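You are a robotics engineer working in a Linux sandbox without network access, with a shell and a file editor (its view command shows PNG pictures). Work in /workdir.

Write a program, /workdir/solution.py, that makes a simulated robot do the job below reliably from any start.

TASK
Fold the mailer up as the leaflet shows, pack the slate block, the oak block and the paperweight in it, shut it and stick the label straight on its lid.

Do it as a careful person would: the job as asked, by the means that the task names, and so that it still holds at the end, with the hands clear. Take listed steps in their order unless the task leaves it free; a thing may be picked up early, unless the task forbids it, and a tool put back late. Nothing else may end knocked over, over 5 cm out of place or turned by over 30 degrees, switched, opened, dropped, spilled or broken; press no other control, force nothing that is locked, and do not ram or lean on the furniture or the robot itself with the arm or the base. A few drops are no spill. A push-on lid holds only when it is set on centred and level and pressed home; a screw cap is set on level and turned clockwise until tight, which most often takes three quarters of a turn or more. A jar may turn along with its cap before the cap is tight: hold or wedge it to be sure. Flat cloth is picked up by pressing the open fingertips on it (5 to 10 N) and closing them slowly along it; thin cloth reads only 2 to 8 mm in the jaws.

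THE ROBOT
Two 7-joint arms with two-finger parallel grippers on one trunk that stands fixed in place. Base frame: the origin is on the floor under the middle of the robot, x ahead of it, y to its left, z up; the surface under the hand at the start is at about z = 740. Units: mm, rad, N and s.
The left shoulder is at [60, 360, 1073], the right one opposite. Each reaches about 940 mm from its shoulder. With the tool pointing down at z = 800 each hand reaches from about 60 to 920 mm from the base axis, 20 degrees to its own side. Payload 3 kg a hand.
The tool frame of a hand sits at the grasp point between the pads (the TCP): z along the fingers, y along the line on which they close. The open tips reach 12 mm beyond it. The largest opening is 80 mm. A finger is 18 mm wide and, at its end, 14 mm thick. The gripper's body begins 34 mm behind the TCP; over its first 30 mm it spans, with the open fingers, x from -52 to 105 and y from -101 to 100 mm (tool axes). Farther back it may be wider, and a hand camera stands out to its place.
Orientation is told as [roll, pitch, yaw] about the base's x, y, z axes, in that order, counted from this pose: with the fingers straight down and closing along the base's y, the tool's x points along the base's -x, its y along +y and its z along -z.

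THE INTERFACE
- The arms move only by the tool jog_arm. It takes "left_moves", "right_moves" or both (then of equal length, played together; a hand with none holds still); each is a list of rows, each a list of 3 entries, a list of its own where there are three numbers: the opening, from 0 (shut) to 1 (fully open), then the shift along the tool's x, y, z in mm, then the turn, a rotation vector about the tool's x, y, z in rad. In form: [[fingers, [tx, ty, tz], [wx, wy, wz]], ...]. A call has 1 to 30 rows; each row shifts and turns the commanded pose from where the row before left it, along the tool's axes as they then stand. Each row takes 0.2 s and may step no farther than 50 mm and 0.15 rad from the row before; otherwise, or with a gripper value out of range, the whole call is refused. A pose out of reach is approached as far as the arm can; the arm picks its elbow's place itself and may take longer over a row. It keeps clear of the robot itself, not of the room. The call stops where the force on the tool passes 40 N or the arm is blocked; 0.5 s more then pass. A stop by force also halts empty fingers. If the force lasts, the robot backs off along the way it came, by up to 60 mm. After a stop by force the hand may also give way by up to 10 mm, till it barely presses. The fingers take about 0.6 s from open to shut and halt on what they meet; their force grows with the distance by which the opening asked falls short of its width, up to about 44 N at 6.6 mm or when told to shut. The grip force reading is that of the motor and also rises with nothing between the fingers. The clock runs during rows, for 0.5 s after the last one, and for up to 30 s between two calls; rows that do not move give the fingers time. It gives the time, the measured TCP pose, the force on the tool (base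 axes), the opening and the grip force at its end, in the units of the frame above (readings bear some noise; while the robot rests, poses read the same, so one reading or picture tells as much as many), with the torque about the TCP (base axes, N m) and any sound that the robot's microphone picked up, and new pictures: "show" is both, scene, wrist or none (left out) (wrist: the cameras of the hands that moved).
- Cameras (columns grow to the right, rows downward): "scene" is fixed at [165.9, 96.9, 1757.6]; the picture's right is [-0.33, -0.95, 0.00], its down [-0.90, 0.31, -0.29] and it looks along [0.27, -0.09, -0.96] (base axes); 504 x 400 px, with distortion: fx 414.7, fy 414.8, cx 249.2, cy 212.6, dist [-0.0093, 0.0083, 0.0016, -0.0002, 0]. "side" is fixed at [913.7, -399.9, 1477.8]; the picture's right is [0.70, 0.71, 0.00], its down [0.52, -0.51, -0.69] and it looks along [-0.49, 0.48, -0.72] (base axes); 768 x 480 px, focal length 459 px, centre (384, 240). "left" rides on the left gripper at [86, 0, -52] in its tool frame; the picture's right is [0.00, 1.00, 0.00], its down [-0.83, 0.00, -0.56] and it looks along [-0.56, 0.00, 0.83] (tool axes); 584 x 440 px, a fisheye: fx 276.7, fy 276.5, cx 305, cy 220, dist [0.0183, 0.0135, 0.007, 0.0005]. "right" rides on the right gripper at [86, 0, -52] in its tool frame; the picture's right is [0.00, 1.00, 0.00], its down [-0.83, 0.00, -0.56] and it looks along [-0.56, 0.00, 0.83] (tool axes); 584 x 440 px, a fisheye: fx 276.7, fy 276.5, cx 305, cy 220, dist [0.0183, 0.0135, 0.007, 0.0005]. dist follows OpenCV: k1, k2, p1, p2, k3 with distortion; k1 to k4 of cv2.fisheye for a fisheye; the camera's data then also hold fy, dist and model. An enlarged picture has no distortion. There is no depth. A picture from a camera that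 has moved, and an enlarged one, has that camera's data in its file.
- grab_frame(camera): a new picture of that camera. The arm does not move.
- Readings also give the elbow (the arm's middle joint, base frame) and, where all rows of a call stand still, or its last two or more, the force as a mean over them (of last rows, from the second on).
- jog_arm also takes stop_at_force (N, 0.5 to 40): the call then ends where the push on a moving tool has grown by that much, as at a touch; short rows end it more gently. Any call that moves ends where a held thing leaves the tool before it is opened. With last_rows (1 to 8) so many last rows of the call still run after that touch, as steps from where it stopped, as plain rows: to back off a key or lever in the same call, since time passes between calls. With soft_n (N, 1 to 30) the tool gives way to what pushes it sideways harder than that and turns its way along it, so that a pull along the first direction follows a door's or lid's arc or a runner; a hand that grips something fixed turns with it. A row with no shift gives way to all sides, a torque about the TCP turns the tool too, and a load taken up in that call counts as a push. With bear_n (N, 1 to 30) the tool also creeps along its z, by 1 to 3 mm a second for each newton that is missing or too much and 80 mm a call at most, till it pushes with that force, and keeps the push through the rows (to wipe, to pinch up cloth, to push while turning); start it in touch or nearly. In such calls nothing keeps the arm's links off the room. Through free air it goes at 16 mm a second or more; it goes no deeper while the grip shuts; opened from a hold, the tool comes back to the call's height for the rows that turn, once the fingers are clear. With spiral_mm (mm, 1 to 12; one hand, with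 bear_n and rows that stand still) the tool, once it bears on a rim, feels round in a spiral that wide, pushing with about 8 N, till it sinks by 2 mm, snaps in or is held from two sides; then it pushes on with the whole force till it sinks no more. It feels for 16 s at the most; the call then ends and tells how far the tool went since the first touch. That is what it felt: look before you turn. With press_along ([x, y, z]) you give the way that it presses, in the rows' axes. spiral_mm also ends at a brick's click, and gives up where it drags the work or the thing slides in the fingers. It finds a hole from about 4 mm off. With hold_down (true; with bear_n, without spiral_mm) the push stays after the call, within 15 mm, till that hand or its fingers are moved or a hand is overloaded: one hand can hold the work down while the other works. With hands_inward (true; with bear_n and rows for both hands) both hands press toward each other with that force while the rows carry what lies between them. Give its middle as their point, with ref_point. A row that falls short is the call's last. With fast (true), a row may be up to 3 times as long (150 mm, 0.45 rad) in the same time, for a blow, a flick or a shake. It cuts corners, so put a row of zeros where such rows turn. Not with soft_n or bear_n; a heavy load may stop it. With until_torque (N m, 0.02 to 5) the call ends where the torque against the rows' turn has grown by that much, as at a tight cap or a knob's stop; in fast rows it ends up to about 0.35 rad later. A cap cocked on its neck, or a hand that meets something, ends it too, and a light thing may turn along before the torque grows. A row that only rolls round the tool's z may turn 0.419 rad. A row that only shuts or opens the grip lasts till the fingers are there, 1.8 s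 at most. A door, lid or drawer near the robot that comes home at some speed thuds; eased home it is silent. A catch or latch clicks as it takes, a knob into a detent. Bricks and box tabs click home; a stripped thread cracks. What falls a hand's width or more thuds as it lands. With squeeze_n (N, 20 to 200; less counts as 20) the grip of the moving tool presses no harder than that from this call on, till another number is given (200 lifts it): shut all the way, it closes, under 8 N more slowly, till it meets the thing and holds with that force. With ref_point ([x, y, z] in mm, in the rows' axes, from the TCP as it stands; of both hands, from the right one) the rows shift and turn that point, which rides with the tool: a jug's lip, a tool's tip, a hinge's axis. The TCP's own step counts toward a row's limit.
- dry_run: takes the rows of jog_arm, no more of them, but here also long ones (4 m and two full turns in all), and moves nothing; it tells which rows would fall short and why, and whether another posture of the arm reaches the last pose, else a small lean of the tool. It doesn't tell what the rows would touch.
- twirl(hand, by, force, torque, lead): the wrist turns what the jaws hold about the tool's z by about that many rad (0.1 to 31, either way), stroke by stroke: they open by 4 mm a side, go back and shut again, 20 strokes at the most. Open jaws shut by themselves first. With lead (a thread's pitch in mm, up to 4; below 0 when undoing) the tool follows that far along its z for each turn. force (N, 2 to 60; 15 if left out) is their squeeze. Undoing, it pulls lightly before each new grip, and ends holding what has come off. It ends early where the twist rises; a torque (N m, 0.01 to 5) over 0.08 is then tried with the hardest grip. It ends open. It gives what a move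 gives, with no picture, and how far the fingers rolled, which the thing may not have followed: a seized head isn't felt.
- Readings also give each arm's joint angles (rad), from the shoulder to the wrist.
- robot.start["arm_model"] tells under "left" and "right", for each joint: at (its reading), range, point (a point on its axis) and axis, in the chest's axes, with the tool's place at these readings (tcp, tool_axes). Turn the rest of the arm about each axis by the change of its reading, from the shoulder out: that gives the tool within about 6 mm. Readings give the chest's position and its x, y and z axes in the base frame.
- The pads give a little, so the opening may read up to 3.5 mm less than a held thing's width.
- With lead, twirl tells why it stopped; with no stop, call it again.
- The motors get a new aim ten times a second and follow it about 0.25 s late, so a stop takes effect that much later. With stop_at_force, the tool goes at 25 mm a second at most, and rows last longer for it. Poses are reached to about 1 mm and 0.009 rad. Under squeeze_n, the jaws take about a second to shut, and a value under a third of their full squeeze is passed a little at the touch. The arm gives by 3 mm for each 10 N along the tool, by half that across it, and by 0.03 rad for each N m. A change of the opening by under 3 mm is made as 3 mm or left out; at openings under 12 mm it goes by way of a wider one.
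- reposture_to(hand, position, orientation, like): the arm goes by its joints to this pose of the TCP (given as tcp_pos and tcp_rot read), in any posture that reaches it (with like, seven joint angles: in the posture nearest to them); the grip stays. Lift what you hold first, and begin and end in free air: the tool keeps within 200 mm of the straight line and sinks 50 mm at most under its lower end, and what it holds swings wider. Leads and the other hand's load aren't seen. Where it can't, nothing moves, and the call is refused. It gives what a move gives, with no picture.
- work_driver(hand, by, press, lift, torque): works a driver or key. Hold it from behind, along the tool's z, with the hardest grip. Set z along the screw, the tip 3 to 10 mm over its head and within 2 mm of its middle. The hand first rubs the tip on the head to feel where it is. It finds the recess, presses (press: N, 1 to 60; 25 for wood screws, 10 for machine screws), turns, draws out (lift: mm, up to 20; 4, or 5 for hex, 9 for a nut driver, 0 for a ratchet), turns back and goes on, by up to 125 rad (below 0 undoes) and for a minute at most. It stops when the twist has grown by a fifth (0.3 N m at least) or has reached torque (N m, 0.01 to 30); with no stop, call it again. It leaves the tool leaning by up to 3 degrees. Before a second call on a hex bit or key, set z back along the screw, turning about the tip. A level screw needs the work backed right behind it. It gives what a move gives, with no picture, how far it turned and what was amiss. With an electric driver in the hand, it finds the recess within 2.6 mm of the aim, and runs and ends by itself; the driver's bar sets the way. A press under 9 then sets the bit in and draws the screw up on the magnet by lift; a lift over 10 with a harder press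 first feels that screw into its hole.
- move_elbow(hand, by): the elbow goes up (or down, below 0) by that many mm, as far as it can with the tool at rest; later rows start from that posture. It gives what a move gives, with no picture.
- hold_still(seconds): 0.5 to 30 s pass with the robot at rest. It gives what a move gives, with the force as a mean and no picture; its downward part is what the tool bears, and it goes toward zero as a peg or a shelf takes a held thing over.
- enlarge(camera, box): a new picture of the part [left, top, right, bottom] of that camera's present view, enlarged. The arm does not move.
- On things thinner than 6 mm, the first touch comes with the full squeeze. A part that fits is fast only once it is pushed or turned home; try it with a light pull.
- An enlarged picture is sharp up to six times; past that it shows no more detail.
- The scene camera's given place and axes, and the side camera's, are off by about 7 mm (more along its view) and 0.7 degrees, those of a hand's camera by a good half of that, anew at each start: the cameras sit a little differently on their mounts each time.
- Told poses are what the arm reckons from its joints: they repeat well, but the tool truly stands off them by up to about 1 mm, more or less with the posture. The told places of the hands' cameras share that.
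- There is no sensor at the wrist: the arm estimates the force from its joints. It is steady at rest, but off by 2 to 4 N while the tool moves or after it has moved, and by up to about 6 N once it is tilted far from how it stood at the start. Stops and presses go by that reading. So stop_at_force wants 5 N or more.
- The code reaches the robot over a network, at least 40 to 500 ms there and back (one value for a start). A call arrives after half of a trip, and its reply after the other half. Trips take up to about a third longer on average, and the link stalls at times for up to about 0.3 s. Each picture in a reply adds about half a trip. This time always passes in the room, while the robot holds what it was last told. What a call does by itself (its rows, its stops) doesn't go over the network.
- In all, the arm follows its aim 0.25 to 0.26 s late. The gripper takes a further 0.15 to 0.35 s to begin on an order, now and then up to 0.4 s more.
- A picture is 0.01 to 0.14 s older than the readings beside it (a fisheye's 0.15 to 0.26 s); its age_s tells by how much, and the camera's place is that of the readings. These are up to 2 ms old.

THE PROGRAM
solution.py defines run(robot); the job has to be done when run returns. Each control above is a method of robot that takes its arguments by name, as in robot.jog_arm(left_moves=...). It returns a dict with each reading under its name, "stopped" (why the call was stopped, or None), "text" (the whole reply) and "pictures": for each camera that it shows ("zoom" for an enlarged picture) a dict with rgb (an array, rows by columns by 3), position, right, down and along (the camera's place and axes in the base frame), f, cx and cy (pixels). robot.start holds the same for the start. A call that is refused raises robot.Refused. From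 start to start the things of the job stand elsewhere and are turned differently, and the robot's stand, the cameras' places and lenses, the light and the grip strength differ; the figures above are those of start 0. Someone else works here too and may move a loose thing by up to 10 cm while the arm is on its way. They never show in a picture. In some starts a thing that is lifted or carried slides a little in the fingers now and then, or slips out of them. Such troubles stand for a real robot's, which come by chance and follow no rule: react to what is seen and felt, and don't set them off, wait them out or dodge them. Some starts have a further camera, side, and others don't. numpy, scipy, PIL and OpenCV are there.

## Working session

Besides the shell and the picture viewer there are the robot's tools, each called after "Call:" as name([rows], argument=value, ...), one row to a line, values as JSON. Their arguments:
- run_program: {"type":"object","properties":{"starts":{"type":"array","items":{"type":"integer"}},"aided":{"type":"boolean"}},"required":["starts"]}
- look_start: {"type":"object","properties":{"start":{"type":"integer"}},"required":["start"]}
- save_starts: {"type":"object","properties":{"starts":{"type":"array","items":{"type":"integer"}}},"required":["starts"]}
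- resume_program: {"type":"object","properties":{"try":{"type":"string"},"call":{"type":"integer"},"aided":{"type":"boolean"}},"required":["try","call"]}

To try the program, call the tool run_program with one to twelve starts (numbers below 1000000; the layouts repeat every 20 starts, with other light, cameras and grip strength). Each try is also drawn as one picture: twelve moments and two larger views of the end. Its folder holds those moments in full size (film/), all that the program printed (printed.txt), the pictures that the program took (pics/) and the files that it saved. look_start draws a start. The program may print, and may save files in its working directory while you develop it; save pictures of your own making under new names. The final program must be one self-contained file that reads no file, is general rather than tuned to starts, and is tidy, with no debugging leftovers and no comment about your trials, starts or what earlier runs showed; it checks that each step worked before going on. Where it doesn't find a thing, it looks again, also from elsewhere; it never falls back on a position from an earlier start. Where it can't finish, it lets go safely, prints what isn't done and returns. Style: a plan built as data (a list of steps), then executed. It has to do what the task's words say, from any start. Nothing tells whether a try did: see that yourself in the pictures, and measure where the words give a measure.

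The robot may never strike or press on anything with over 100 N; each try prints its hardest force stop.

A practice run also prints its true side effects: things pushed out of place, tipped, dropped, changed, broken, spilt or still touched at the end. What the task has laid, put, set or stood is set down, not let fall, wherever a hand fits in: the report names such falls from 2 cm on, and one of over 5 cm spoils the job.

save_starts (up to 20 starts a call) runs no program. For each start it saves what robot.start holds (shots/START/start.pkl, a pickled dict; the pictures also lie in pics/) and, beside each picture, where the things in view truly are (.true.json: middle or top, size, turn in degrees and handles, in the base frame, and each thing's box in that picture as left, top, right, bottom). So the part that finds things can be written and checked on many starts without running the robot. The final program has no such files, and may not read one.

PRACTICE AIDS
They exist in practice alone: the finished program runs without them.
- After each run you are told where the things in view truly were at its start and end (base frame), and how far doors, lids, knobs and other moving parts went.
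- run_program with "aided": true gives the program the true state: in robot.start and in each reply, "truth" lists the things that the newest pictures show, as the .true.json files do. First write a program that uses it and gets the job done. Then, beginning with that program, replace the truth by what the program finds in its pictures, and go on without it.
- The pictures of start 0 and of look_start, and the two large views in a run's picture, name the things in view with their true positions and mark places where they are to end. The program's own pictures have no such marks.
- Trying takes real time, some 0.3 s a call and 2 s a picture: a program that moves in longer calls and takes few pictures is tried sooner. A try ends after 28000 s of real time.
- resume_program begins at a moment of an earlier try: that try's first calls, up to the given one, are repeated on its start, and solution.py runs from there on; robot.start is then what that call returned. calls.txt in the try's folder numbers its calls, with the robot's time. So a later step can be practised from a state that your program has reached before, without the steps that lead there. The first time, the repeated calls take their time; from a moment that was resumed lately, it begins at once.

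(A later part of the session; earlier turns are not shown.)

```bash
    if 'arm_model' not in robot.start: robot.start['arm_model'] = pickle.loads(MODEL)
    _init(self, robot); LINK.update(self.linkages); THINGS.update(things(robot.start)); SEEN.update({KEY[k]: v for k, v in short(robot.start).items()})
Job.__init__ = init
E
cat > tmp/aided.py <<'E'
LAY = [(357.0, 135.0, -65.0), (612.0, 166.0, 177.0), (471.0, 0.0, -68.0), (644.0, 215.0, -35.0), (358.0, 77.0, -74.0), (543.0, 164.0, -99.0), (562.0, 141.0, -55.0), (611.0, 207.0, -100.0), (555.0, 78.0, -90.0), (356.0, 194.0, -97.0), (387.0, 94.0, -128.0), (350.0, 243.0, -115.0), (484.0, 141.0, -129.0), (459.0, 174.0, 150.0), (364.0, 50.0, -78.0), (375.0, 118.0, -120.0), (525.0, 28.0, -2.0), (535.0, 118.0, -71.0), (523.0, 149.0, -88.0), (381.0, 53.0, -71.0)]
EDGE = [250,350,350,350,250,350,350,450,350,200,250,200,350,300,250,250,300,300,400,250]
BENCH = {5: -300, 13: -300, 14: -300, 9: -250, 3: -250, 11: -250}
def place_of(t): return Place(*t['centre'][:2], t['yaw'])
class Eyes:
    """aided stand-in: takes the pictures, but believes the truth"""
    def __init__(self, arms, linkages): self.arms, self.records = arms, []
    def shoot(self, tag, cameras, **more):
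        pics = {}
        for c in cameras:
            self.arms.call('grab_frame', camera=c); p = dict(self.arms.last['pictures'][c]); p.pop('rgb', None); p['call'] = CALLS[0]; pics[c] = p
        self.records.append(dict(tag=tag, pics=pics, joints=self.arms.joints(), widths={h: self.arms.width(h) for h in HANDS}, things=dict(THINGS), seen=dict(SEEN), **more)); pickle.dump(self.records, open('looks.pkl', 'wb'))
    def survey(self, job):
        self.cameras = list(self.arms.last['pictures'])
        self.shoot('start', self.cameras)
        m = place_of(THINGS['mailer']); n = int(np.argmin([m.distance(Place(*l)) + abs(wrapped(m.yaw - l[2])) for l in LAY]))
        job.world = World(m, dict.fromkeys(PANELS, 0.), {}, Place(2000, 0, 0), EDGE[n], BENCH.get(n, -350), EDGE[n] + 480)
        job.go_to_lookouts(); self.shoot('survey', self.cameras)
        return replace(job.world, mailer=place_of(THINGS['mailer']), blocks={b: place_of(THINGS[b]) for b in BLOCKS}, feeder=place_of(THINGS['label']))
    def look(self, job, before, hoped, expected):
        SEEN.update((expected or before).angles)
        self.shoot('look', self.cameras, before=before.angles, hoped=hoped.angles, ok=bool(expected))
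        m = place_of(THINGS['mailer']); w = expected or before
        blocks = {b: place_of(THINGS[b]) for b in BLOCKS if (abs(m.local(place_of(THINGS[b]).origin)[:2]) > (90, 50)).any()}
        return replace(w, mailer=m, angles=dict(SEEN), blocks=blocks)
    def block_under(self, hand, name, place):
        self.shoot('glance', [hand], name=name); p = place_of(THINGS[name]); return Place(p.x, p.y, place.yaw + place.turn_to(p, 180))
E
cat > tmp/fake3.py <<'E'
"""kinematic stand-in for checks of planning: python3 tmp/fake3.py layouts..."""
import sys, glob, os
sys.path.insert(0, '/workdir'); os.chdir('/workdir/tmp')
import vis0
exec(''.join(open(f).read() for f in sorted(glob.glob('/workdir/src/[1-6]*.py')) if 'vision' not in f) + open('/workdir/tmp/dev3.py').read() + open('/workdir/tmp/model.py').read() + open('/workdir/tmp/aided.py').read())
class Fake:
    class Refused(Exception): pass
    def __init__(s, n):
        s.start = vis0.load(n); s.r = dict(s.start); s.K = {h: Linkage(s.start, h) for h in HANDS}; s.r['text'] = ''; s.r['stopped'] = None
    def put(s, h, q, p, R):
        s.r[h + '_joint angles'] = q; s.r[h + '_tcp_pos'] = p; s.r[h + '_tcp_rot'] = Rotation.from_matrix(R @ DOWN).as_euler('xyz')
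    def jog_arm(s, **kw):
        s.r['stopped'] = None
        for h in HANDS:
            p, R = vec(*s.r[h + '_tcp_pos']), Rotation.from_euler('xyz', s.r[h + '_tcp_rot']).as_matrix() @ DOWN; q = vec(*s.r[h + '_joint angles'])
            for o, d, w in kw.get(h + '_moves', []):
                assert np.linalg.norm(d) <= 50 and np.linalg.norm(w) <= .15
                p = p + R @ d; R = R @ Rotation.from_rotvec(w).as_matrix(); q = s.K[h].follow(q[None], p, R)[0][0]; s.r['t'] += .2 / sum(k.endswith('moves') for k in kw)
            s.put(h, q, p, R)
        s.r['t'] += .7; return dict(s.r)
    def reposture_to(s, hand, position, orientation, like):
        s.r['stopped'] = None; s.r['t'] += 3
        s.put(hand, vec(*like), vec(*position), Rotation.from_euler('xyz', orientation).as_matrix() @ DOWN); return dict(s.r)
    def hold_still(s, seconds): s.r['t'] += seconds; return dict(s.r)
def world_of(n):
    T = vis0.truth(n)
    return World(place_of(T['mailer']), dict.fromkeys(PANELS, 0.), {b: place_of(T[b]) for b in BLOCKS}, place_of(T['label']), EDGE[n], BENCH.get(n, -350), EDGE[n] + 480)
class Eyes:
    def __init__(s, *a): pass
    def survey(s, job): job.world = world_of(N); job.go_to_lookouts(); return job.world
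    def look(s, job, before, hoped, expected): return hoped
Arms.call = _call
Job.call = lambda s, f: None
Job.press = lambda s, *a: None
Job.touch = lambda s, h, p: s.move({h: [p]}, 5)
if __name__ == '__main__':
    for N in map(int, sys.argv[1:]):
        LOG = open(f'/workdir/tmp/fake_{N}.log', 'w'); print('--- layout', N); run(Fake(N))
E
time python3 tmp/fake3.py 8
```

```text
--- layout 8
0 t=7 (555,78,-90) [] > loosen the front wall  1,l,r,0 m=48 (1r 1s)
0 t=44 (555,78,-90) [F=14] > raise the front wall  1,l,r,0,1 m=54 (1r 0s)
0 t=87 (555,78,-90) [F=80] > move the slate block aside ['(710,-240,0)'] r,180 m=13 (33r 8s)
0 t=113 (555,78,-90) [F=80] > slide the mailer (460,0,-90) 1,l m=57 (5r 5s)
0 t=132 (460,0,-90) [F=80] > raise the back wall  1,l,r m=20 (2r 2s)
0 t=205 (460,0,-90) [F=80 B=75] > slide the mailer (470,60,-90) 1,l m=46 (7r 4s)
0 t=224 (470,60,-90) [F=80 B=75] > fold the right ears in  1,l,r m=20 (3r 2s)
0 t=285 (470,60,-90) [F=80 B=75 rFe=87 rBe=87] > raise the right side  1,l,r m=22 (2r 1s)
0 t=323 (470,60,-90) [F=80 B=75 rFe=87 rBe=87 rO=38] > roll the right side in  1,l,r m=26 (1r 0s)
0 t=367 (470,60,-90) [F=89 B=89 rI=90] > fold the left ears in  -1,r,l m=54 (3r 1s)
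0 t=428 (470,60,-90) [F=89 B=89 rI=90 lFe=87 lBe=87] > raise the left side  -1,r,l m=34 (2r 1s)
0 t=466 (470,60,-90) [F=89 B=89 rI=90 lFe=87 lBe=87 lO=38] > roll the left side in  -1,r,l m=33 (1r 0s)
0 t=511 (470,60,-90) [F=89 B=89 rI=90 lI=90] > pack the slate block  r,0 m=18 (12r 2s)
0 t=544 (470,60,-90) [F=89 B=89 rI=90 lI=90] > pack the oak block  r,180 m=13 (8r 1s)
0 t=575 (470,60,-90) [F=89 B=89 rI=90 lI=90] > pack the paperweight  r,0 m=18 (4r 1s)
0 t=607 (470,60,-90) [F=89 B=89 rI=90 lI=90] > slide the mailer (430,25,-90) 1,l m=57 (223r 61s)
0 t=626 (430,25,-90) [F=89 B=89 rI=90 lI=90] > crease the tuck  1,r,l m=24 (12r 3s)
0 t=668 (430,25,-90) [F=89 B=89 K=42 rI=90 lI=90] > crease the lid  -1,r m=15 (10r 2s)
0 t=696 (430,25,-90) [F=89 B=89 L=35 K=36 rI=90 lI=90] > crease the left wing  -1,r,l m=42 (1r 0s)
0 t=732 (430,25,-90) [F=89 B=89 L=28 K=36 rI=90 lI=90 lLw=34] > crease the right wing  1,l,r m=28 (1r 0s)
0 t=767 (430,25,-90) [F=89 B=89 L=26 K=36 rI=90 rLw=34 lI=90 lLw=34] > put the wings in  1,l,r m=21 (1r 0s)
0 t=794 (430,25,-90) [F=89 B=89 L=39 K=40 rI=90 rLw=88 lI=90 lLw=88] > shut the lid  -1,r,l m=43 (1r 0s)
0 t=852 (430,25,-90) [F=89 B=89 L=91 K=90 rI=90 rLw=88 lI=90 lLw=88] > stick the label on  1,r,l m=20 (4r 1s)
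real	1m39.216s
user	1m38.650s
sys	0m0.588s
```

```bash
cd /workdir && cat > aid.sh <<'E'
#!/bin/bash
cd /workdir; cat $(ls src/[1-6]*.py | grep -v vision) tmp/dev3.py tmp/model.py tmp/aided.py "$@" > solution.py
E
chmod +x aid.sh && ./aid.sh && python3 -c "import ast;ast.parse(open('/workdir/solution.py').read())"
```

```text
(no output)
```

Call:
run_program(starts=[8,12,17,4], aided=true)

```text
start 8: the program crashed; ended at 0 s after 1 calls; force stops 0; side effects: none; picture: runs/070_start8/film.png
truly, at the start (base frame, mm): mailer middle [555.0, 78.0, 741.0], turned -90.0 degrees; slate block middle [777.0, -94.0, 748.0], turned -9.0 degrees; mailer inside top [559.0, 78.0, 743.0], turned -90.0 degrees; oak block middle [777.0, -162.0, 748.0], turned 4.0 degrees; paperweight middle [607.0, -241.0, 749.0], turned -11.0 degrees; label middle [692.0, 383.0, 815.0], turned -107.0 degrees; mailer left front ear middle [473.0, 191.0, 741.0], turned to -0.0 degrees (shut 90.0, open 0.0); mailer left outer wall middle [556.0, 205.0, 741.0], turned to -0.0 degrees (shut 90.0, open 0.0); mailer left wall top middle [556.0, 242.0, 741.0], turned to -0.0 degrees (shut 90.0, open 0.0); mailer left inner wall middle [557.0, 278.0, 741.0], turned to -0.0 degrees (shut 90.0, open 0.0); mailer front wall middle [471.0, 78.0, 741.0], turned to 0.0 degrees (shut 90.0, open 0.0); mailer left back ear middle [640.0, 190.0, 741.0], turned to 0.0 degrees (shut 90.0, open 0.0); mailer back wall middle [640.0, 77.0, 741.0], turned to -0.0 degrees (shut 90.0, open 0.0); mailer right inner wall middle [554.0, -122.0, 741.0], turned to -0.0 degrees (shut 90.0, open 0.0); mailer right wall top middle [554.0, -86.0, 741.0], turned to -0.0 degrees (shut 90.0, open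 0.0); mailer right outer wall middle [554.0, -49.0, 741.0], turned to -0.0 degrees (shut 90.0, open 0.0)
truly, at the end (base frame, mm): mailer middle [555.0, 78.0, 741.0], turned -90.0 degrees; slate block middle [777.0, -94.0, 748.0], turned -9.0 degrees; mailer inside top [559.0, 78.0, 743.0], turned -90.0 degrees; oak block middle [777.0, -162.0, 748.0], turned 4.0 degrees; paperweight middle [607.0, -241.0, 749.0], turned -11.0 degrees; label middle [692.0, 383.0, 815.0], turned -107.0 degrees; mailer left front ear middle [473.0, 191.0, 741.0], turned to -0.0 degrees (shut 90.0, open 0.0); mailer left outer wall middle [556.0, 205.0, 741.0], turned to -0.0 degrees (shut 90.0, open 0.0); mailer left wall top middle [556.0, 242.0, 741.0], turned to -0.0 degrees (shut 90.0, open 0.0); mailer left inner wall middle [557.0, 278.0, 741.0], turned to -0.0 degrees (shut 90.0, open 0.0); mailer front wall middle [471.0, 78.0, 741.0], turned to 0.0 degrees (shut 90.0, open 0.0); mailer left back ear middle [640.0, 190.0, 741.0], turned to 0.0 degrees (shut 90.0, open 0.0); mailer back wall middle [640.0, 77.0, 741.0], turned to -0.0 degrees (shut 90.0, open 0.0); mailer right inner wall middle [554.0, -122.0, 741.0], turned to -0.0 degrees (shut 90.0, open 0.0); mailer right wall top middle [554.0, -86.0, 741.0], turned to -0.0 degrees (shut 90.0, open 0.0); mailer right outer wall middle [554.0, -49.0, 741.0], turned to -0.0 degrees (shut 90.0, open 0.0)
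truly, parts that move: mailer left front ear turns from 90 (shut) to 0 (open) degrees: -0 at the start, -0 to -0 on the way, -0 at the end; mailer left outer wall turns from 90 (shut) to 0 (open) degrees: -0 at the start, -0 to -0 on the way, -0 at the end; mailer left wall top turns from 90 (shut) to 0 (open) degrees: -0 at the start, -0 to -0 on the way, -0 at the end; mailer left inner wall turns from 90 (shut) to 0 (open) degrees: -0 at the start, -0 to -0 on the way, -0 at the end; mailer front wall turns from 90 (shut) to 0 (open) degrees: 0 at the start, 0 to 0 on the way, 0 at the end; mailer left back ear turns from 90 (shut) to 0 (open) degrees: 0 at the start, 0 to 0 on the way, 0 at the end; mailer back wall turns from 90 (shut) to 0 (open) degrees: -0 at the start, -0 to -0 on the way, -0 at the end; mailer right inner wall turns from 90 (shut) to 0 (open) degrees: -0 at the start, -0 to -0 on the way, -0 at the end
Traceback (most recent call last):
  File "solution.py", line 1326, in run
    job.work()
    ~~~~~~~~^^
  File "solution.py", line 1212, in work
    self.world, attempts = self.eyes.survey(self), Counter()
                           ~~~~~~~~~~~~~~~~^^^^^^
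  File "solution.py", line 1431, in survey
    self.shoot('start', self.cameras)
    ~~~~~~~~~~^^^^^^^^^^^^^^^^^^^^^^^
  File "solution.py", line 1427, in shoot
    self.arms.call('grab_frame', camera=c); p = dict(self.arms.last['pictures'][c]); p.pop('rgb', None); p['call'] = CALLS[0]; pics[c] = p
    ~~~~~~~~~~~~~~^^^^^^^^^^^^^^^^^^^^^^^^
  File "solution.py", line 1364, in call
    log(f"  {CALLS[0]} {STEP[0]} {name[:4]} t={self.last['t']:.0f} [{brief({KEY[k]: v for k, v in short(self.last).items()})}] m{np.round(m.get('centre', [0])).astype(int).tolist()},{m.get('yaw')},{m.get('tilt')} "
                                               ~~~~~~~~~^^^^^
KeyError: 't'

start 12: the program crashed; ended at 1 s after 1 calls; force stops 0; side effects: none; picture: runs/070_start12/film.png
truly, at the start (base frame, mm): mailer middle [484.0, 141.0, 741.0], turned -129.0 degrees; slate block middle [701.0, -135.0, 748.0], turned 49.0 degrees; mailer inside top [487.0, 138.0, 743.0], turned -129.0 degrees; oak block middle [595.0, -157.0, 748.0], turned -124.0 degrees; paperweight middle [792.0, -147.0, 749.0], turned -95.0 degrees; label middle [695.0, 438.0, 815.0], turned -115.0 degrees; silver polish tin lid middle [655.0, -500.0, 879.0], turned -90.0 degrees; silver polish tin middle [655.0, -500.0, 870.0], turned -90.0 degrees; mailer left inner wall middle [608.0, 297.0, 741.0], turned to -0.0 degrees (shut 90.0, open 0.0); mailer left wall top middle [586.0, 269.0, 741.0], turned to -0.0 degrees (shut 90.0, open 0.0); mailer left outer wall middle [563.0, 240.0, 741.0], turned to -0.0 degrees (shut 90.0, open 0.0); mailer left front ear middle [489.0, 281.0, 741.0], turned to -0.0 degrees (shut 90.0, open 0.0); polishing cloth middle [485.0, -504.0, 861.0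], its own corners [[386.0, -397.0, 861.0], [375.0, -591.0, 861.0], [572.0, -604.0, 862.0], [583.0, -410.0, 862.0]], 100% lying open; label feeder middle [731.0, 421.0, 777.0], turned -115.0 degrees; mailer left back ear middle [620.0, 177.0, 741.0], turned to 0.0 degrees (shut 90.0, open 0.0); mailer front wall middle [418.0, 194.0, 741.0], turned to 0.0 degrees (shut 90.0, open 0.0)
truly, at the end (base frame, mm): mailer middle [484.0, 141.0, 741.0], turned -129.0 degrees; slate block middle [701.0, -135.0, 748.0], turned 49.0 degrees; mailer inside top [487.0, 138.0, 743.0], turned -129.0 degrees; oak block middle [595.0, -157.0, 748.0], turned -124.0 degrees; paperweight middle [792.0, -147.0, 749.0], turned -95.0 degrees; label middle [695.0, 438.0, 815.0], turned -115.0 degrees; silver polish tin lid middle [655.0, -500.0, 879.0], turned -90.0 degrees; silver polish tin middle [655.0, -500.0, 870.0], turned -90.0 degrees; mailer left inner wall middle [608.0, 297.0, 741.0], turned to -0.0 degrees (shut 90.0, open 0.0); mailer left wall top middle [586.0, 269.0, 741.0], turned to -0.0 degrees (shut 90.0, open 0.0); mailer left outer wall middle [563.0, 240.0, 741.0], turned to -0.0 degrees (shut 90.0, open 0.0); mailer left front ear middle [489.0, 281.0, 741.0], turned to -0.0 degrees (shut 90.0, open 0.0); polishing cloth middle [485.0, -504.0, 861.0], its own corners [[386.0, -397.0, 861.0], [375.0, -591.0, 861.0], [572.0, -604.0, 862.0], [583.0, -410.0, 862.0]], 100% lying open; label feeder middle [731.0, 421.0, 777.0], turned -115.0 degrees; mailer left back ear middle [620.0, 177.0, 741.0], turned to 0.0 degrees (shut 90.0, open 0.0); mailer front wall middle [418.0, 194.0, 741.0], turned to 0.0 degrees (shut 90.0, open 0.0)
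truly, parts that move: mailer left inner wall turns from 90 (shut) to 0 (open) degrees: -0 at the start, -0 to -0 on the way, -0 at the end; mailer left wall top turns from 90 (shut) to 0 (open) degrees: -0 at the start, -0 to -0 on the way, -0 at the end; mailer left outer wall turns from 90 (shut) to 0 (open) degrees: -0 at the start, -0 to -0 on the way, -0 at the end; mailer left front ear turns from 90 (shut) to 0 (open) degrees: -0 at the start, -0 to -0 on the way, -0 at the end; mailer left back ear turns from 90 (shut) to 0 (open) degrees: 0 at the start, 0 to 0 on the way, 0 at the end; mailer front wall turns from 90 (shut) to 0 (open) degrees: 0 at the start, 0 to 0 on the way, 0 at the end
Traceback (most recent call last):
  File "solution.py", line 1326, in run
    job.work()
    ~~~~~~~~^^
  File "solution.py", line 1212, in work
    self.world, attempts = self.eyes.survey(self), Counter()
                           ~~~~~~~~~~~~~~~~^^^^^^
  File "solution.py", line 1431, in survey
    self.shoot('start', self.cameras)
    ~~~~~~~~~~^^^^^^^^^^^^^^^^^^^^^^^
  File "solution.py", line 1427, in shoot
    self.arms.call('grab_frame', camera=c); p = dict(self.arms.last['pictures'][c]); p.pop('rgb', None); p['call'] = CALLS[0]; pics[c] = p
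    ~~~~~~~~~~~~~~^^^^^^^^^^^^^^^^^^^^^^^^
  File "solution.py", line 1364, in call
    log(f"  {CALLS[0]} {STEP[0]} {name[:4]} t={self.last['t']:.0f} [{brief({KEY[k]: v for k, v in short(self.last).items()})}] m{np.round(m.get('centre', [0])).astype(int).tolist()},{m.get('yaw')},{m.get('tilt')} "
                                               ~~~~~~~~~^^^^^
KeyError: 't'

start 17: the program crashed; ended at 0 s after 1 calls; force stops 0; side effects: none; picture: runs/070_start17/film.png
truly, at the start (base frame, mm): mailer middle [535.0, 118.0, 741.0], turned -71.0 degrees; slate block middle [431.0, -170.0, 748.0], turned -37.0 degrees; mailer inside top [539.0, 119.0, 743.0], turned -71.0 degrees; oak block middle [605.0, -190.0, 748.0], turned -127.0 degrees; paperweight middle [765.0, -137.0, 749.0], turned 159.0 degrees; label middle [543.0, 395.0, 815.0], turned -82.0 degrees; label feeder middle [584.0, 400.0, 777.0], turned -82.0 degrees; mailer left back ear middle [578.0, 252.0, 741.0], turned to 0.0 degrees (shut 90.0, open 0.0); mailer left lid wing middle [660.0, 273.0, 741.0], turned to 0.0 degrees (shut 90.0, open 0.0); mailer right inner wall middle [599.0, -71.0, 741.0], turned to -0.0 degrees (shut 90.0, open 0.0); mailer left wall top middle [483.0, 274.0, 741.0], turned to -0.0 degrees (shut 90.0, open 0.0); mailer left outer wall middle [495.0, 239.0, 741.0], turned to -0.0 degrees (shut 90.0, open 0.0); lamp plug middle [740.0, -460.0, 932.0], turned 0.0 degrees; mailer left inner wall middle [471.0, 308.0, 741.0], turned to -0.0 degrees (shut 90.0, open 0.0); silver polish tin lid middle [605.0, -500.0, 879.0], turned -90.0 degrees; silver polish tin middle [605.0, -500.0, 870.0], turned -90.0 degrees
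truly, at the end (base frame, mm): mailer middle [535.0, 118.0, 741.0], turned -71.0 degrees; slate block middle [431.0, -170.0, 748.0], turned -37.0 degrees; mailer inside top [539.0, 119.0, 743.0], turned -71.0 degrees; oak block middle [605.0, -190.0, 748.0], turned -127.0 degrees; paperweight middle [765.0, -137.0, 749.0], turned 159.0 degrees; label middle [543.0, 395.0, 815.0], turned -82.0 degrees; label feeder middle [584.0, 400.0, 777.0], turned -82.0 degrees; mailer left back ear middle [578.0, 252.0, 741.0], turned to 0.0 degrees (shut 90.0, open 0.0); mailer left lid wing middle [660.0, 273.0, 741.0], turned to 0.0 degrees (shut 90.0, open 0.0); mailer right inner wall middle [599.0, -71.0, 741.0], turned to -0.0 degrees (shut 90.0, open 0.0); mailer left wall top middle [483.0, 274.0, 741.0], turned to -0.0 degrees (shut 90.0, open 0.0); mailer left outer wall middle [495.0, 239.0, 741.0], turned to -0.0 degrees (shut 90.0, open 0.0); lamp plug middle [740.0, -460.0, 932.0], turned 0.0 degrees; mailer left inner wall middle [471.0, 308.0, 741.0], turned to -0.0 degrees (shut 90.0, open 0.0); silver polish tin lid middle [605.0, -500.0, 879.0], turned -90.0 degrees; silver polish tin middle [605.0, -500.0, 870.0], turned -90.0 degrees
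truly, parts that move: mailer left back ear turns from 90 (shut) to 0 (open) degrees: 0 at the start, 0 to 0 on the way, 0 at the end; mailer left lid wing turns from 90 (shut) to 0 (open) degrees: 0 at the start, 0 to 0 on the way, 0 at the end; mailer right inner wall turns from 90 (shut) to 0 (open) degrees: -0 at the start, -0 to -0 on the way, -0 at the end; mailer left wall top turns from 90 (shut) to 0 (open) degrees: -0 at the start, -0 to -0 on the way, -0 at the end; mailer left outer wall turns from 90 (shut) to 0 (open) degrees: -0 at the start, -0 to -0 on the way, -0 at the end; mailer left inner wall turns from 90 (shut) to 0 (open) degrees: -0 at the start, -0 to -0 on the way, -0 at the end
Traceback (most recent call last):
  File "solution.py", line 1326, in run
    job.work()
    ~~~~~~~~^^
  File "solution.py", line 1212, in work
    self.world, attempts = self.eyes.survey(self), Counter()
                           ~~~~~~~~~~~~~~~~^^^^^^
  File "solution.py", line 1431, in survey
    self.shoot('start', self.cameras)
    ~~~~~~~~~~^^^^^^^^^^^^^^^^^^^^^^^
  File "solution.py", line 1427, in shoot
    self.arms.call('grab_frame', camera=c); p = dict(self.arms.last['pictures'][c]); p.pop('rgb', None); p['call'] = CALLS[0]; pics[c] = p
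    ~~~~~~~~~~~~~~^^^^^^^^^^^^^^^^^^^^^^^^
  File "solution.py", line 1364, in call
    log(f"  {CALLS[0]} {STEP[0]} {name[:4]} t={self.last['t']:.0f} [{brief({KEY[k]: v for k, v in short(self.last).items()})}] m{np.round(m.get('centre', [0])).astype(int).tolist()},{m.get('yaw')},{m.get('tilt')} "
                                               ~~~~~~~~~^^^^^
KeyError: 't'

start 4: the program crashed; ended at 0 s after 1 calls; force stops 0; side effects: none; picture: runs/070_start4/film.png
truly, at the start (base frame, mm): mailer middle [358.0, 77.0, 741.0], turned -74.0 degrees; slate block middle [545.0, -211.0, 748.0], turned -137.0 degrees; mailer inside top [361.0, 78.0, 743.0], turned -74.0 degrees; oak block middle [641.0, -278.0, 748.0], turned 62.0 degrees; paperweight middle [608.0, -115.0, 749.0], turned -73.0 degrees; label middle [566.0, 387.0, 815.0], turned -122.0 degrees; mailer right inner wall middle [413.0, -115.0, 741.0], turned to -0.0 degrees (shut 90.0, open 0.0); mailer right wall top middle [403.0, -80.0, 741.0], turned to -0.0 degrees (shut 90.0, open 0.0); mailer left lid wing middle [489.0, 226.0, 741.0], turned to 0.0 degrees (shut 90.0, open 0.0); mailer tuck flap middle [596.0, 146.0, 741.0], turned to -0.0 degrees (shut 90.0, open 0.0); mailer lid middle [519.0, 124.0, 741.0], turned to -0.0 degrees (shut 90.0, open 0.0); label feeder middle [600.0, 366.0, 777.0], turned -122.0 degrees; mailer right back ear middle [469.0, -8.0, 741.0], turned to 0.0 degrees (shut 90.0, open 0.0); mailer right outer wall middle [393.0, -45.0, 741.0], turned to -0.0 degrees (shut 90.0, open 0.0); mailer right lid wing middle [549.0, 21.0, 741.0], turned to 0.0 degrees (shut 90.0, open 0.0); mailer left back ear middle [406.0, 208.0, 741.0], turned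 to 0.0 degrees (shut 90.0, open 0.0)
truly, at the end (base frame, mm): mailer middle [358.0, 77.0, 741.0], turned -74.0 degrees; slate block middle [545.0, -211.0, 748.0], turned -137.0 degrees; mailer inside top [361.0, 78.0, 743.0], turned -74.0 degrees; oak block middle [641.0, -278.0, 748.0], turned 62.0 degrees; paperweight middle [608.0, -115.0, 749.0], turned -73.0 degrees; label middle [566.0, 387.0, 815.0], turned -122.0 degrees; mailer right inner wall middle [413.0, -115.0, 741.0], turned to -0.0 degrees (shut 90.0, open 0.0); mailer right wall top middle [403.0, -80.0, 741.0], turned to -0.0 degrees (shut 90.0, open 0.0); mailer left lid wing middle [489.0, 226.0, 741.0], turned to 0.0 degrees (shut 90.0, open 0.0); mailer tuck flap middle [596.0, 146.0, 741.0], turned to -0.0 degrees (shut 90.0, open 0.0); mailer lid middle [519.0, 124.0, 741.0], turned to -0.0 degrees (shut 90.0, open 0.0); label feeder middle [600.0, 366.0, 777.0], turned -122.0 degrees; mailer right back ear middle [469.0, -8.0, 741.0], turned to 0.0 degrees (shut 90.0, open 0.0); mailer right outer wall middle [393.0, -45.0, 741.0], turned to -0.0 degrees (shut 90.0, open 0.0); mailer right lid wing middle [549.0, 21.0, 741.0], turned to 0.0 degrees (shut 90.0, open 0.0); mailer left back ear middle [406.0, 208.0, 741.0], turned to 0.0 degrees (shut 90.0, open 0.0)
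truly, parts that move: mailer right inner wall turns from 90 (shut) to 0 (open) degrees: -0 at the start, -0 to -0 on the way, -0 at the end; mailer right wall top turns from 90 (shut) to 0 (open) degrees: -0 at the start, -0 to -0 on the way, -0 at the end; mailer left lid wing turns from 90 (shut) to 0 (open) degrees: 0 at the start, 0 to 0 on the way, 0 at the end; mailer tuck flap turns from 90 (shut) to 0 (open) degrees: -0 at the start, -0 to -0 on the way, -0 at the end; mailer lid turns from 90 (shut) to 0 (open) degrees: -0 at the start, -0 to -0 on the way, -0 at the end; mailer right back ear turns from 90 (shut) to 0 (open) degrees: 0 at the start, 0 to 0 on the way, 0 at the end; mailer right outer wall turns from 90 (shut) to 0 (open) degrees: -0 at the start, -0 to -0 on the way, -0 at the end; mailer right lid wing turns from 90 (shut) to 0 (open) degrees: 0 at the start, 0 to 0 on the way, 0 at the end
Traceback (most recent call last):
  File "solution.py", line 1326, in run
    job.work()
    ~~~~~~~~^^
  File "solution.py", line 1212, in work
    self.world, attempts = self.eyes.survey(self), Counter()
                           ~~~~~~~~~~~~~~~~^^^^^^
  File "solution.py", line 1431, in survey
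    self.shoot('start', self.cameras)
    ~~~~~~~~~~^^^^^^^^^^^^^^^^^^^^^^^
  File "solution.py", line 1427, in shoot
    self.arms.call('grab_frame', camera=c); p = dict(self.arms.last['pictures'][c]); p.pop('rgb', None); p['call'] = CALLS[0]; pics[c] = p
    ~~~~~~~~~~~~~~^^^^^^^^^^^^^^^^^^^^^^^^
  File "solution.py", line 1364, in call
    log(f"  {CALLS[0]} {STEP[0]} {name[:4]} t={self.last['t']:.0f} [{brief({KEY[k]: v for k, v in short(self.last).items()})}] m{np.round(m.get('centre', [0])).astype(int).tolist()},{m.get('yaw')},{m.get('tilt')} "
                                               ~~~~~~~~~^^^^^
KeyError: 't'
```

Call:
run_program(starts=[8,12], aided=true)

```text
start 8: the program ran to its end; ended at 340 s after 187 calls; force stops 2, the hardest at 40 N; side effects: none; picture: runs/071_start8/film.png
truly, at the start (base frame, mm): mailer middle [555.0, 78.0, 741.0], turned -90.0 degrees; slate block middle [777.0, -94.0, 748.0], turned -9.0 degrees; mailer inside top [559.0, 78.0, 743.0], turned -90.0 degrees; oak block middle [777.0, -162.0, 748.0], turned 4.0 degrees; paperweight middle [607.0, -241.0, 749.0], turned -11.0 degrees; label middle [692.0, 383.0, 815.0], turned -107.0 degrees; mailer left front ear middle [473.0, 191.0, 741.0], turned to -0.0 degrees (shut 90.0, open 0.0); mailer left outer wall middle [556.0, 205.0, 741.0], turned to -0.0 degrees (shut 90.0, open 0.0); mailer left wall top middle [556.0, 242.0, 741.0], turned to -0.0 degrees (shut 90.0, open 0.0); mailer left inner wall middle [557.0, 278.0, 741.0], turned to -0.0 degrees (shut 90.0, open 0.0); mailer front wall middle [471.0, 78.0, 741.0], turned to 0.0 degrees (shut 90.0, open 0.0); mailer left back ear middle [640.0, 190.0, 741.0], turned to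 0.0 degrees (shut 90.0, open 0.0); mailer back wall middle [640.0, 77.0, 741.0], turned to -0.0 degrees (shut 90.0, open 0.0); mailer right inner wall middle [554.0, -122.0, 741.0], turned to -0.0 degrees (shut 90.0, open 0.0); mailer right wall top middle [554.0, -86.0, 741.0], turned to -0.0 degrees (shut 90.0, open 0.0); mailer right outer wall middle [554.0, -49.0, 741.0], turned to -0.0 degrees (shut 90.0, open 0.0)
truly, at the end (base frame, mm): mailer middle [460.0, 3.0, 742.0], turned -90.0 degrees; slate block middle [769.0, -241.0, 748.0], turned 0.0 degrees; mailer inside top [464.0, 3.0, 743.0], turned -90.0 degrees; oak block middle [777.0, -162.0, 748.0], turned 4.0 degrees; paperweight middle [607.0, -241.0, 749.0], turned -11.0 degrees; label middle [692.0, 383.0, 815.0], turned -107.0 degrees; mailer front wall middle [397.0, 3.0, 773.0], turned to 70.7 degrees (shut 90.0, open 0.0); mailer left front ear middle [397.0, 116.0, 772.0], turned to -1.0 degrees (shut 90.0, open 0.0); mailer right front ear middle [398.0, -110.0, 772.0], turned to -1.0 degrees (shut 90.0, open 0.0); mailer left outer wall middle [459.0, 130.0, 742.0], turned to -0.0 degrees (shut 90.0, open 0.0); mailer left wall top middle [459.0, 167.0, 742.0], turned to -0.0 degrees (shut 90.0, open 0.0); mailer back wall middle [545.0, 4.0, 741.0], turned to 0.1 degrees (shut 90.0, open 0.0); mailer right outer wall middle [460.0, -124.0, 742.0], turned to 0.0 degrees (shut 90.0, open 0.0); mailer left inner wall middle [459.0, 203.0, 742.0], turned to 0.0 degrees (shut 90.0, open 0.0); mailer left back ear middle [543.0, 116.0, 742.0], turned to 0.1 degrees (shut 90.0, open 0.0); mailer right wall top middle [461.0, -161.0, 742.0], turned to -0.0 degrees (shut 90.0, open 0.0)
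truly, parts that move: mailer left front ear turns from 90 (shut) to 0 (open) degrees: -0 at the start, -5.4 to -0 on the way, -1 at the end; mailer left outer wall turns from 90 (shut) to 0 (open) degrees: -0 at the start, -0 to 0.5 on the way, -0 at the end; mailer left wall top turns from 90 (shut) to 0 (open) degrees: -0 at the start, -0 to -0 on the way, -0 at the end; mailer left inner wall turns from 90 (shut) to 0 (open) degrees: -0 at the start, -0 to -0 on the way, 0 at the end; mailer front wall turns from 90 (shut) to 0 (open) degrees: 0 at the start, 0 to 137.3 on the way, 70.7 at the end; mailer left back ear turns from 90 (shut) to 0 (open) degrees: 0 at the start, 0 to 0.1 on the way, 0.1 at the end; mailer back wall turns from 90 (shut) to 0 (open) degrees: -0 at the start, -0.2 to 1.5 on the way, 0.1 at the end; mailer right inner wall turns from 90 (shut) to 0 (open) degrees: -0 at the start, -0 to -0 on the way, -0 at the end
Stopped: a pose was out of reach. Not done: raise the back wall, fold the right ears in, raise the right side, roll the right side in, fold the left ears in, raise the left side, roll the left side in, pack the slate block, pack the oak block, pack the paperweight, crease the tuck, crease the lid, crease the left wing, crease the right wing, put the wings in, shut the lid, stick the label on

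start 12: the program ran to its end; ended at 191 s after 96 calls; force stops 0; side effects: none; picture: runs/071_start12/film.png
truly, at the start (base frame, mm): mailer middle [484.0, 141.0, 741.0], turned -129.0 degrees; slate block middle [701.0, -135.0, 748.0], turned 49.0 degrees; mailer inside top [487.0, 138.0, 743.0], turned -129.0 degrees; oak block middle [595.0, -157.0, 748.0], turned -124.0 degrees; paperweight middle [792.0, -147.0, 749.0], turned -95.0 degrees; label middle [695.0, 438.0, 815.0], turned -115.0 degrees; silver polish tin lid middle [655.0, -500.0, 879.0], turned -90.0 degrees; silver polish tin middle [655.0, -500.0, 870.0], turned -90.0 degrees; mailer left inner wall middle [608.0, 297.0, 741.0], turned to -0.0 degrees (shut 90.0, open 0.0); mailer left wall top middle [586.0, 269.0, 741.0], turned to -0.0 degrees (shut 90.0, open 0.0); mailer left outer wall middle [563.0, 240.0, 741.0], turned to -0.0 degrees (shut 90.0, open 0.0); mailer left front ear middle [489.0, 281.0, 741.0], turned to -0.0 degrees (shut 90.0, open 0.0); polishing cloth middle [485.0, -504.0, 861.0], its own corners [[386.0, -397.0, 861.0], [375.0, -591.0, 861.0], [572.0, -604.0, 862.0], [583.0, -410.0, 862.0]], 100% lying open; label feeder middle [731.0, 421.0, 777.0], turned -115.0 degrees; mailer left back ear middle [620.0, 177.0, 741.0], turned to 0.0 degrees (shut 90.0, open 0.0); mailer front wall middle [418.0, 194.0, 741.0], turned to 0.0 degrees (shut 90.0, open 0.0)
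truly, at the end (base frame, mm): mailer middle [484.0, 141.0, 741.0], turned -129.0 degrees; slate block middle [701.0, -135.0, 748.0], turned 49.0 degrees; mailer inside top [487.0, 138.0, 743.0], turned -129.0 degrees; oak block middle [595.0, -157.0, 748.0], turned -124.0 degrees; paperweight middle [792.0, -147.0, 749.0], turned -95.0 degrees; label middle [695.0, 438.0, 815.0], turned -115.0 degrees; polishing cloth middle [485.0, -504.0, 861.0], its own corners [[386.0, -397.0, 861.0], [375.0, -591.0, 861.0], [572.0, -604.0, 862.0], [583.0, -410.0, 862.0]], 100% lying open; mailer left front ear middle [489.0, 281.0, 741.0], turned to -0.0 degrees (shut 90.0, open 0.0); mailer front wall middle [418.0, 194.0, 741.0], turned to 0.0 degrees (shut 90.0, open 0.0); mailer left outer wall middle [563.0, 240.0, 741.0], turned to -0.0 degrees (shut 90.0, open 0.0); silver polish tin lid middle [655.0, -500.0, 879.0], turned -90.0 degrees; mailer left wall top middle [586.0, 269.0, 741.0], turned to -0.0 degrees (shut 90.0, open 0.0); silver polish tin middle [655.0, -500.0, 870.0], turned -90.0 degrees; mailer left inner wall middle [608.0, 297.0, 741.0], turned to -0.0 degrees (shut 90.0, open 0.0); mailer right front ear middle [349.0, 105.0, 741.0], turned to -0.0 degrees (shut 90.0, open 0.0); mailer left back ear middle [620.0, 177.0, 741.0], turned to 0.0 degrees (shut 90.0, open 0.0)
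truly, parts that move: mailer left inner wall turns from 90 (shut) to 0 (open) degrees: -0 at the start, -0 to -0 on the way, -0 at the end; mailer left wall top turns from 90 (shut) to 0 (open) degrees: -0 at the start, -0 to -0 on the way, -0 at the end; mailer left outer wall turns from 90 (shut) to 0 (open) degrees: -0 at the start, -0 to -0 on the way, -0 at the end; mailer left front ear turns from 90 (shut) to 0 (open) degrees: -0 at the start, -0 to -0 on the way, -0 at the end; mailer left back ear turns from 90 (shut) to 0 (open) degrees: 0 at the start, 0 to 0 on the way, 0 at the end; mailer front wall turns from 90 (shut) to 0 (open) degrees: 0 at the start, 0 to 0 on the way, 0 at the end; mailer right lid wing turns from 90 (shut) to 0 (open) degrees: 0 at the start, 0 to 0 on the way, 0 at the end; mailer tuck flap turns from 90 (shut) to 0 (open) degrees: -0 at the start, -0 to -0 on the way, -0 at the end
Stopped: could not loosen the front wall. Not done: loosen the front wall, raise the front wall, raise the back wall, fold the right ears in, raise the right side, roll the right side in, fold the left ears in, raise the left side, roll the left side in, pack the slate block, pack the oak block, pack the paperweight, crease the tuck, crease the lid, crease the left wing, crease the right wing, put the wings in, shut the lid, stick the label on
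```

```bash
cd /workdir; cut -c1-190 runs/071_start12/log.txt | head -32; grep -n -E '>|SETBACK|DEVI' runs/071_start8/log.txt | cut -c1-260
```

```text
  1  grab t=0 [] m[484, 141, 741],-129.0,0 l[0, 0, 0]w80 r[0, 0, 0]w80 NOTE taken
  2  grab t=0 [] m[484, 141, 741],-129.0,0 l[0, 0, 0]w80 r[0, 0, 0]w80 NOTE taken
  3  grab t=0 [] m[484, 141, 741],-129.0,0 l[0, 0, 0]w80 r[0, 0, 0]w80 NOTE taken
  4  grab t=0 [] m[484, 141, 741],-129.0,0 l[0, 0, 0]w80 r[0, 0, 0]w80 NOTE taken
  5 1R repo t=5 [] m[484, 141, 741],-129.0,0 l[0, 0, 0]w80 r[0, -2, 0]w80
  6 2R jog_ t=6 [] m[484, 141, 741],-129.0,0 l[1, 1, 0]w80 r[0, 0, 1]w80
  7 2R repo t=10 [] m[484, 141, 741],-129.0,0 l[2, 0, -1]w80 r[-2, 0, -1]w80
  8 2R grab t=10 [] m[484, 141, 741],-129.0,0 l[2, 0, -1]w80 r[-2, 0, -1]w80 NOTE taken
  9 2R grab t=10 [] m[484, 141, 741],-129.0,0 l[2, 0, -1]w80 r[-2, 0, -1]w80 NOTE taken
  10 2R grab t=10 [] m[484, 141, 741],-129.0,0 l[2, 0, -1]w80 r[-2, 0, -1]w80 NOTE taken
  11 2R grab t=10 [] m[484, 141, 741],-129.0,0 l[2, 0, -1]w80 r[-2, 0, -1]w80 NOTE taken
11 t=10 (484,141,-129) [] > loosen the front wall  1,r,l,0 m=46 (2r 1s)
  12 1R repo t=17 [] m[484, 141, 741],-129.0,0 l[1, 1, -1]w80 r[0, -1, 0]w80
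  13 1R jog_ t=19 [] m[484, 141, 741],-129.0,0 l[1, 1, -1]w80 r[0, -1, 0]w80
  14 2R repo t=22 [] m[484, 141, 741],-129.0,0 l[1, 1, -1]w80 r[-1, -1, 0]w80
  15 2R jog_ t=24 [] m[484, 141, 741],-129.0,0 l[1, 1, 1]w80 r[0, -2, 0]w80
  16 3T jog_ t=26 [] m[484, 141, 741],-129.0,0 l[0, 0, -1]w80 r[0, -2, 0]w80
   SETBACK call 16 step 3T: the left hand felt nothing under it
  17 3T jog_ t=27 [] m[484, 141, 741],-129.0,0 l[1, 0, -1]w80 r[0, -2, 0]w80
  18 3T jog_ t=29 [] m[484, 141, 741],-129.0,0 l[1, 0, 0]w80 r[0, -2, 0]w80
  19 3T jog_ t=32 [] m[484, 141, 741],-129.0,0 l[2, 0, 0]w80 r[0, -2, 0]w80
  20 3T jog_ t=33 [] m[484, 141, 741],-129.0,0 l[2, 0, 0]w80 r[0, -2, 0]w80
  21 3T jog_ t=35 [] m[484, 141, 741],-129.0,0 l[2, 0, 0]w80 r[-2, -2, 2]w80
  22 3T jog_ t=38 [] m[484, 141, 741],-129.0,0 l[1, 0, 0]w80 r[-1, -2, 1]w80
  23 1R repo t=41 [] m[484, 141, 741],-129.0,0 l[1, -1, 0]w80 r[-1, -2, 0]w80
  24 2R repo t=45 [] m[484, 141, 741],-129.0,0 l[2, 1, -1]w80 r[-2, -2, -1]w80
  25 2R grab t=45 [] m[484, 141, 741],-129.0,0 l[2, 1, -1]w80 r[-2, -2, -1]w80 NOTE taken
  26 2R grab t=45 [] m[484, 141, 741],-129.0,0 l[2, 1, -1]w80 r[-2, -2, -1]w80 NOTE taken
  27 2R grab t=45 [] m[484, 141, 741],-129.0,0 l[2, 1, -1]w80 r[-2, -2, -1]w80 NOTE taken
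  28 2R grab t=45 [] m[484, 141, 741],-129.0,0 l[2, 1, -1]w80 r[-2, -2, -1]w80 NOTE taken
28 t=45 (484,141,-129) [] > loosen the front wall  1,r,l,0 m=46 (2r 1s)
  29 1R repo t=53 [] m[484, 141, 741],-129.0,0 l[1, 0, -1]w80 r[0, -1, 0]w80
12:11 t=9 (555,78,-90) [] > loosen the front wall  1,l,r,0 m=48 (1r 1s)
24:   SETBACK call 22 step 8C: stopped in row 6 (left hand): the force on the tool passed its limit at 40 N (the readings are from after the stop); the commanded pose is now the mea
37:34 t=49 (559,78,-90) [] > loosen the front wall  1,l,r,0 m=49 (1r 0s)
50:   SETBACK call 46 step 9M: stopped in row 3 (left hand): the force on the tool passed its limit at 40 N (the readings are from after the stop); the commanded pose is now the mea
63:58 t=91 (564,77,-90) [] > loosen the front wall  1,l,r,0 m=50 (1r 0s)
87:81 t=136 (566,77,-90) [F=6] > loosen the front wall  1,l,r,0 m=49 (1r 1s)
111:104 t=182 (569,77,-90) [F=18] > raise the front wall  1,l,r,0,1 m=44 (1r 1s)
135:127 t=233 (571,76,-89) [F=81] > move the slate block aside ['(770,-240,0)'] r,180 m=13 (33r 6s)
157:147 t=269 (571,76,-89) [F=81] > slide the mailer (460,0,-90) 1,l m=56 (5r 4s)
173:162 t=295 (460,0,-90) [F=81] > raise the back wall  1,l,r m=20 (2r 1s)
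182:   DEVIATES 318.2 jog_arm left from [-0.81, -1.17, 2.24, 2.36, 2.17, -0.08, -1.96] model [-2.6, -0.68, 3.58, 1.97, 2.36, -0.57, -3.16] real [-1.94, -0.61, 2.86, 2.02, 2.84, -0.37, -3.45]
184:   SETBACK call 171 step 9M: a pose was out of reach
188:   DEVIATES 324.3 jog_arm left from [-1.94, -0.61, 2.86, 2.02, 2.84, -0.37, -3.45] model [-2.26, -0.65, 3.11, 1.91, 2.92, -0.49, -3.66] real [-1.94, -0.61, 2.86, 2.02, 2.84, -0.37, -3.45]
190:   SETBACK call 175 step 0M: a pose was out of reach
193:   DEVIATES 329.1 jog_arm left from [-1.9, -0.46, 2.86, 2.09, 2.81, -0.46, -3.43] model [-1.95, -0.15, 2.89, 1.96, 2.85, -0.88, -3.59] real [-1.93, -0.34, 2.88, 2.09, 2.83, -0.58, -3.48]
198:   SETBACK call 181 step 1R: a pose was out of reach
```

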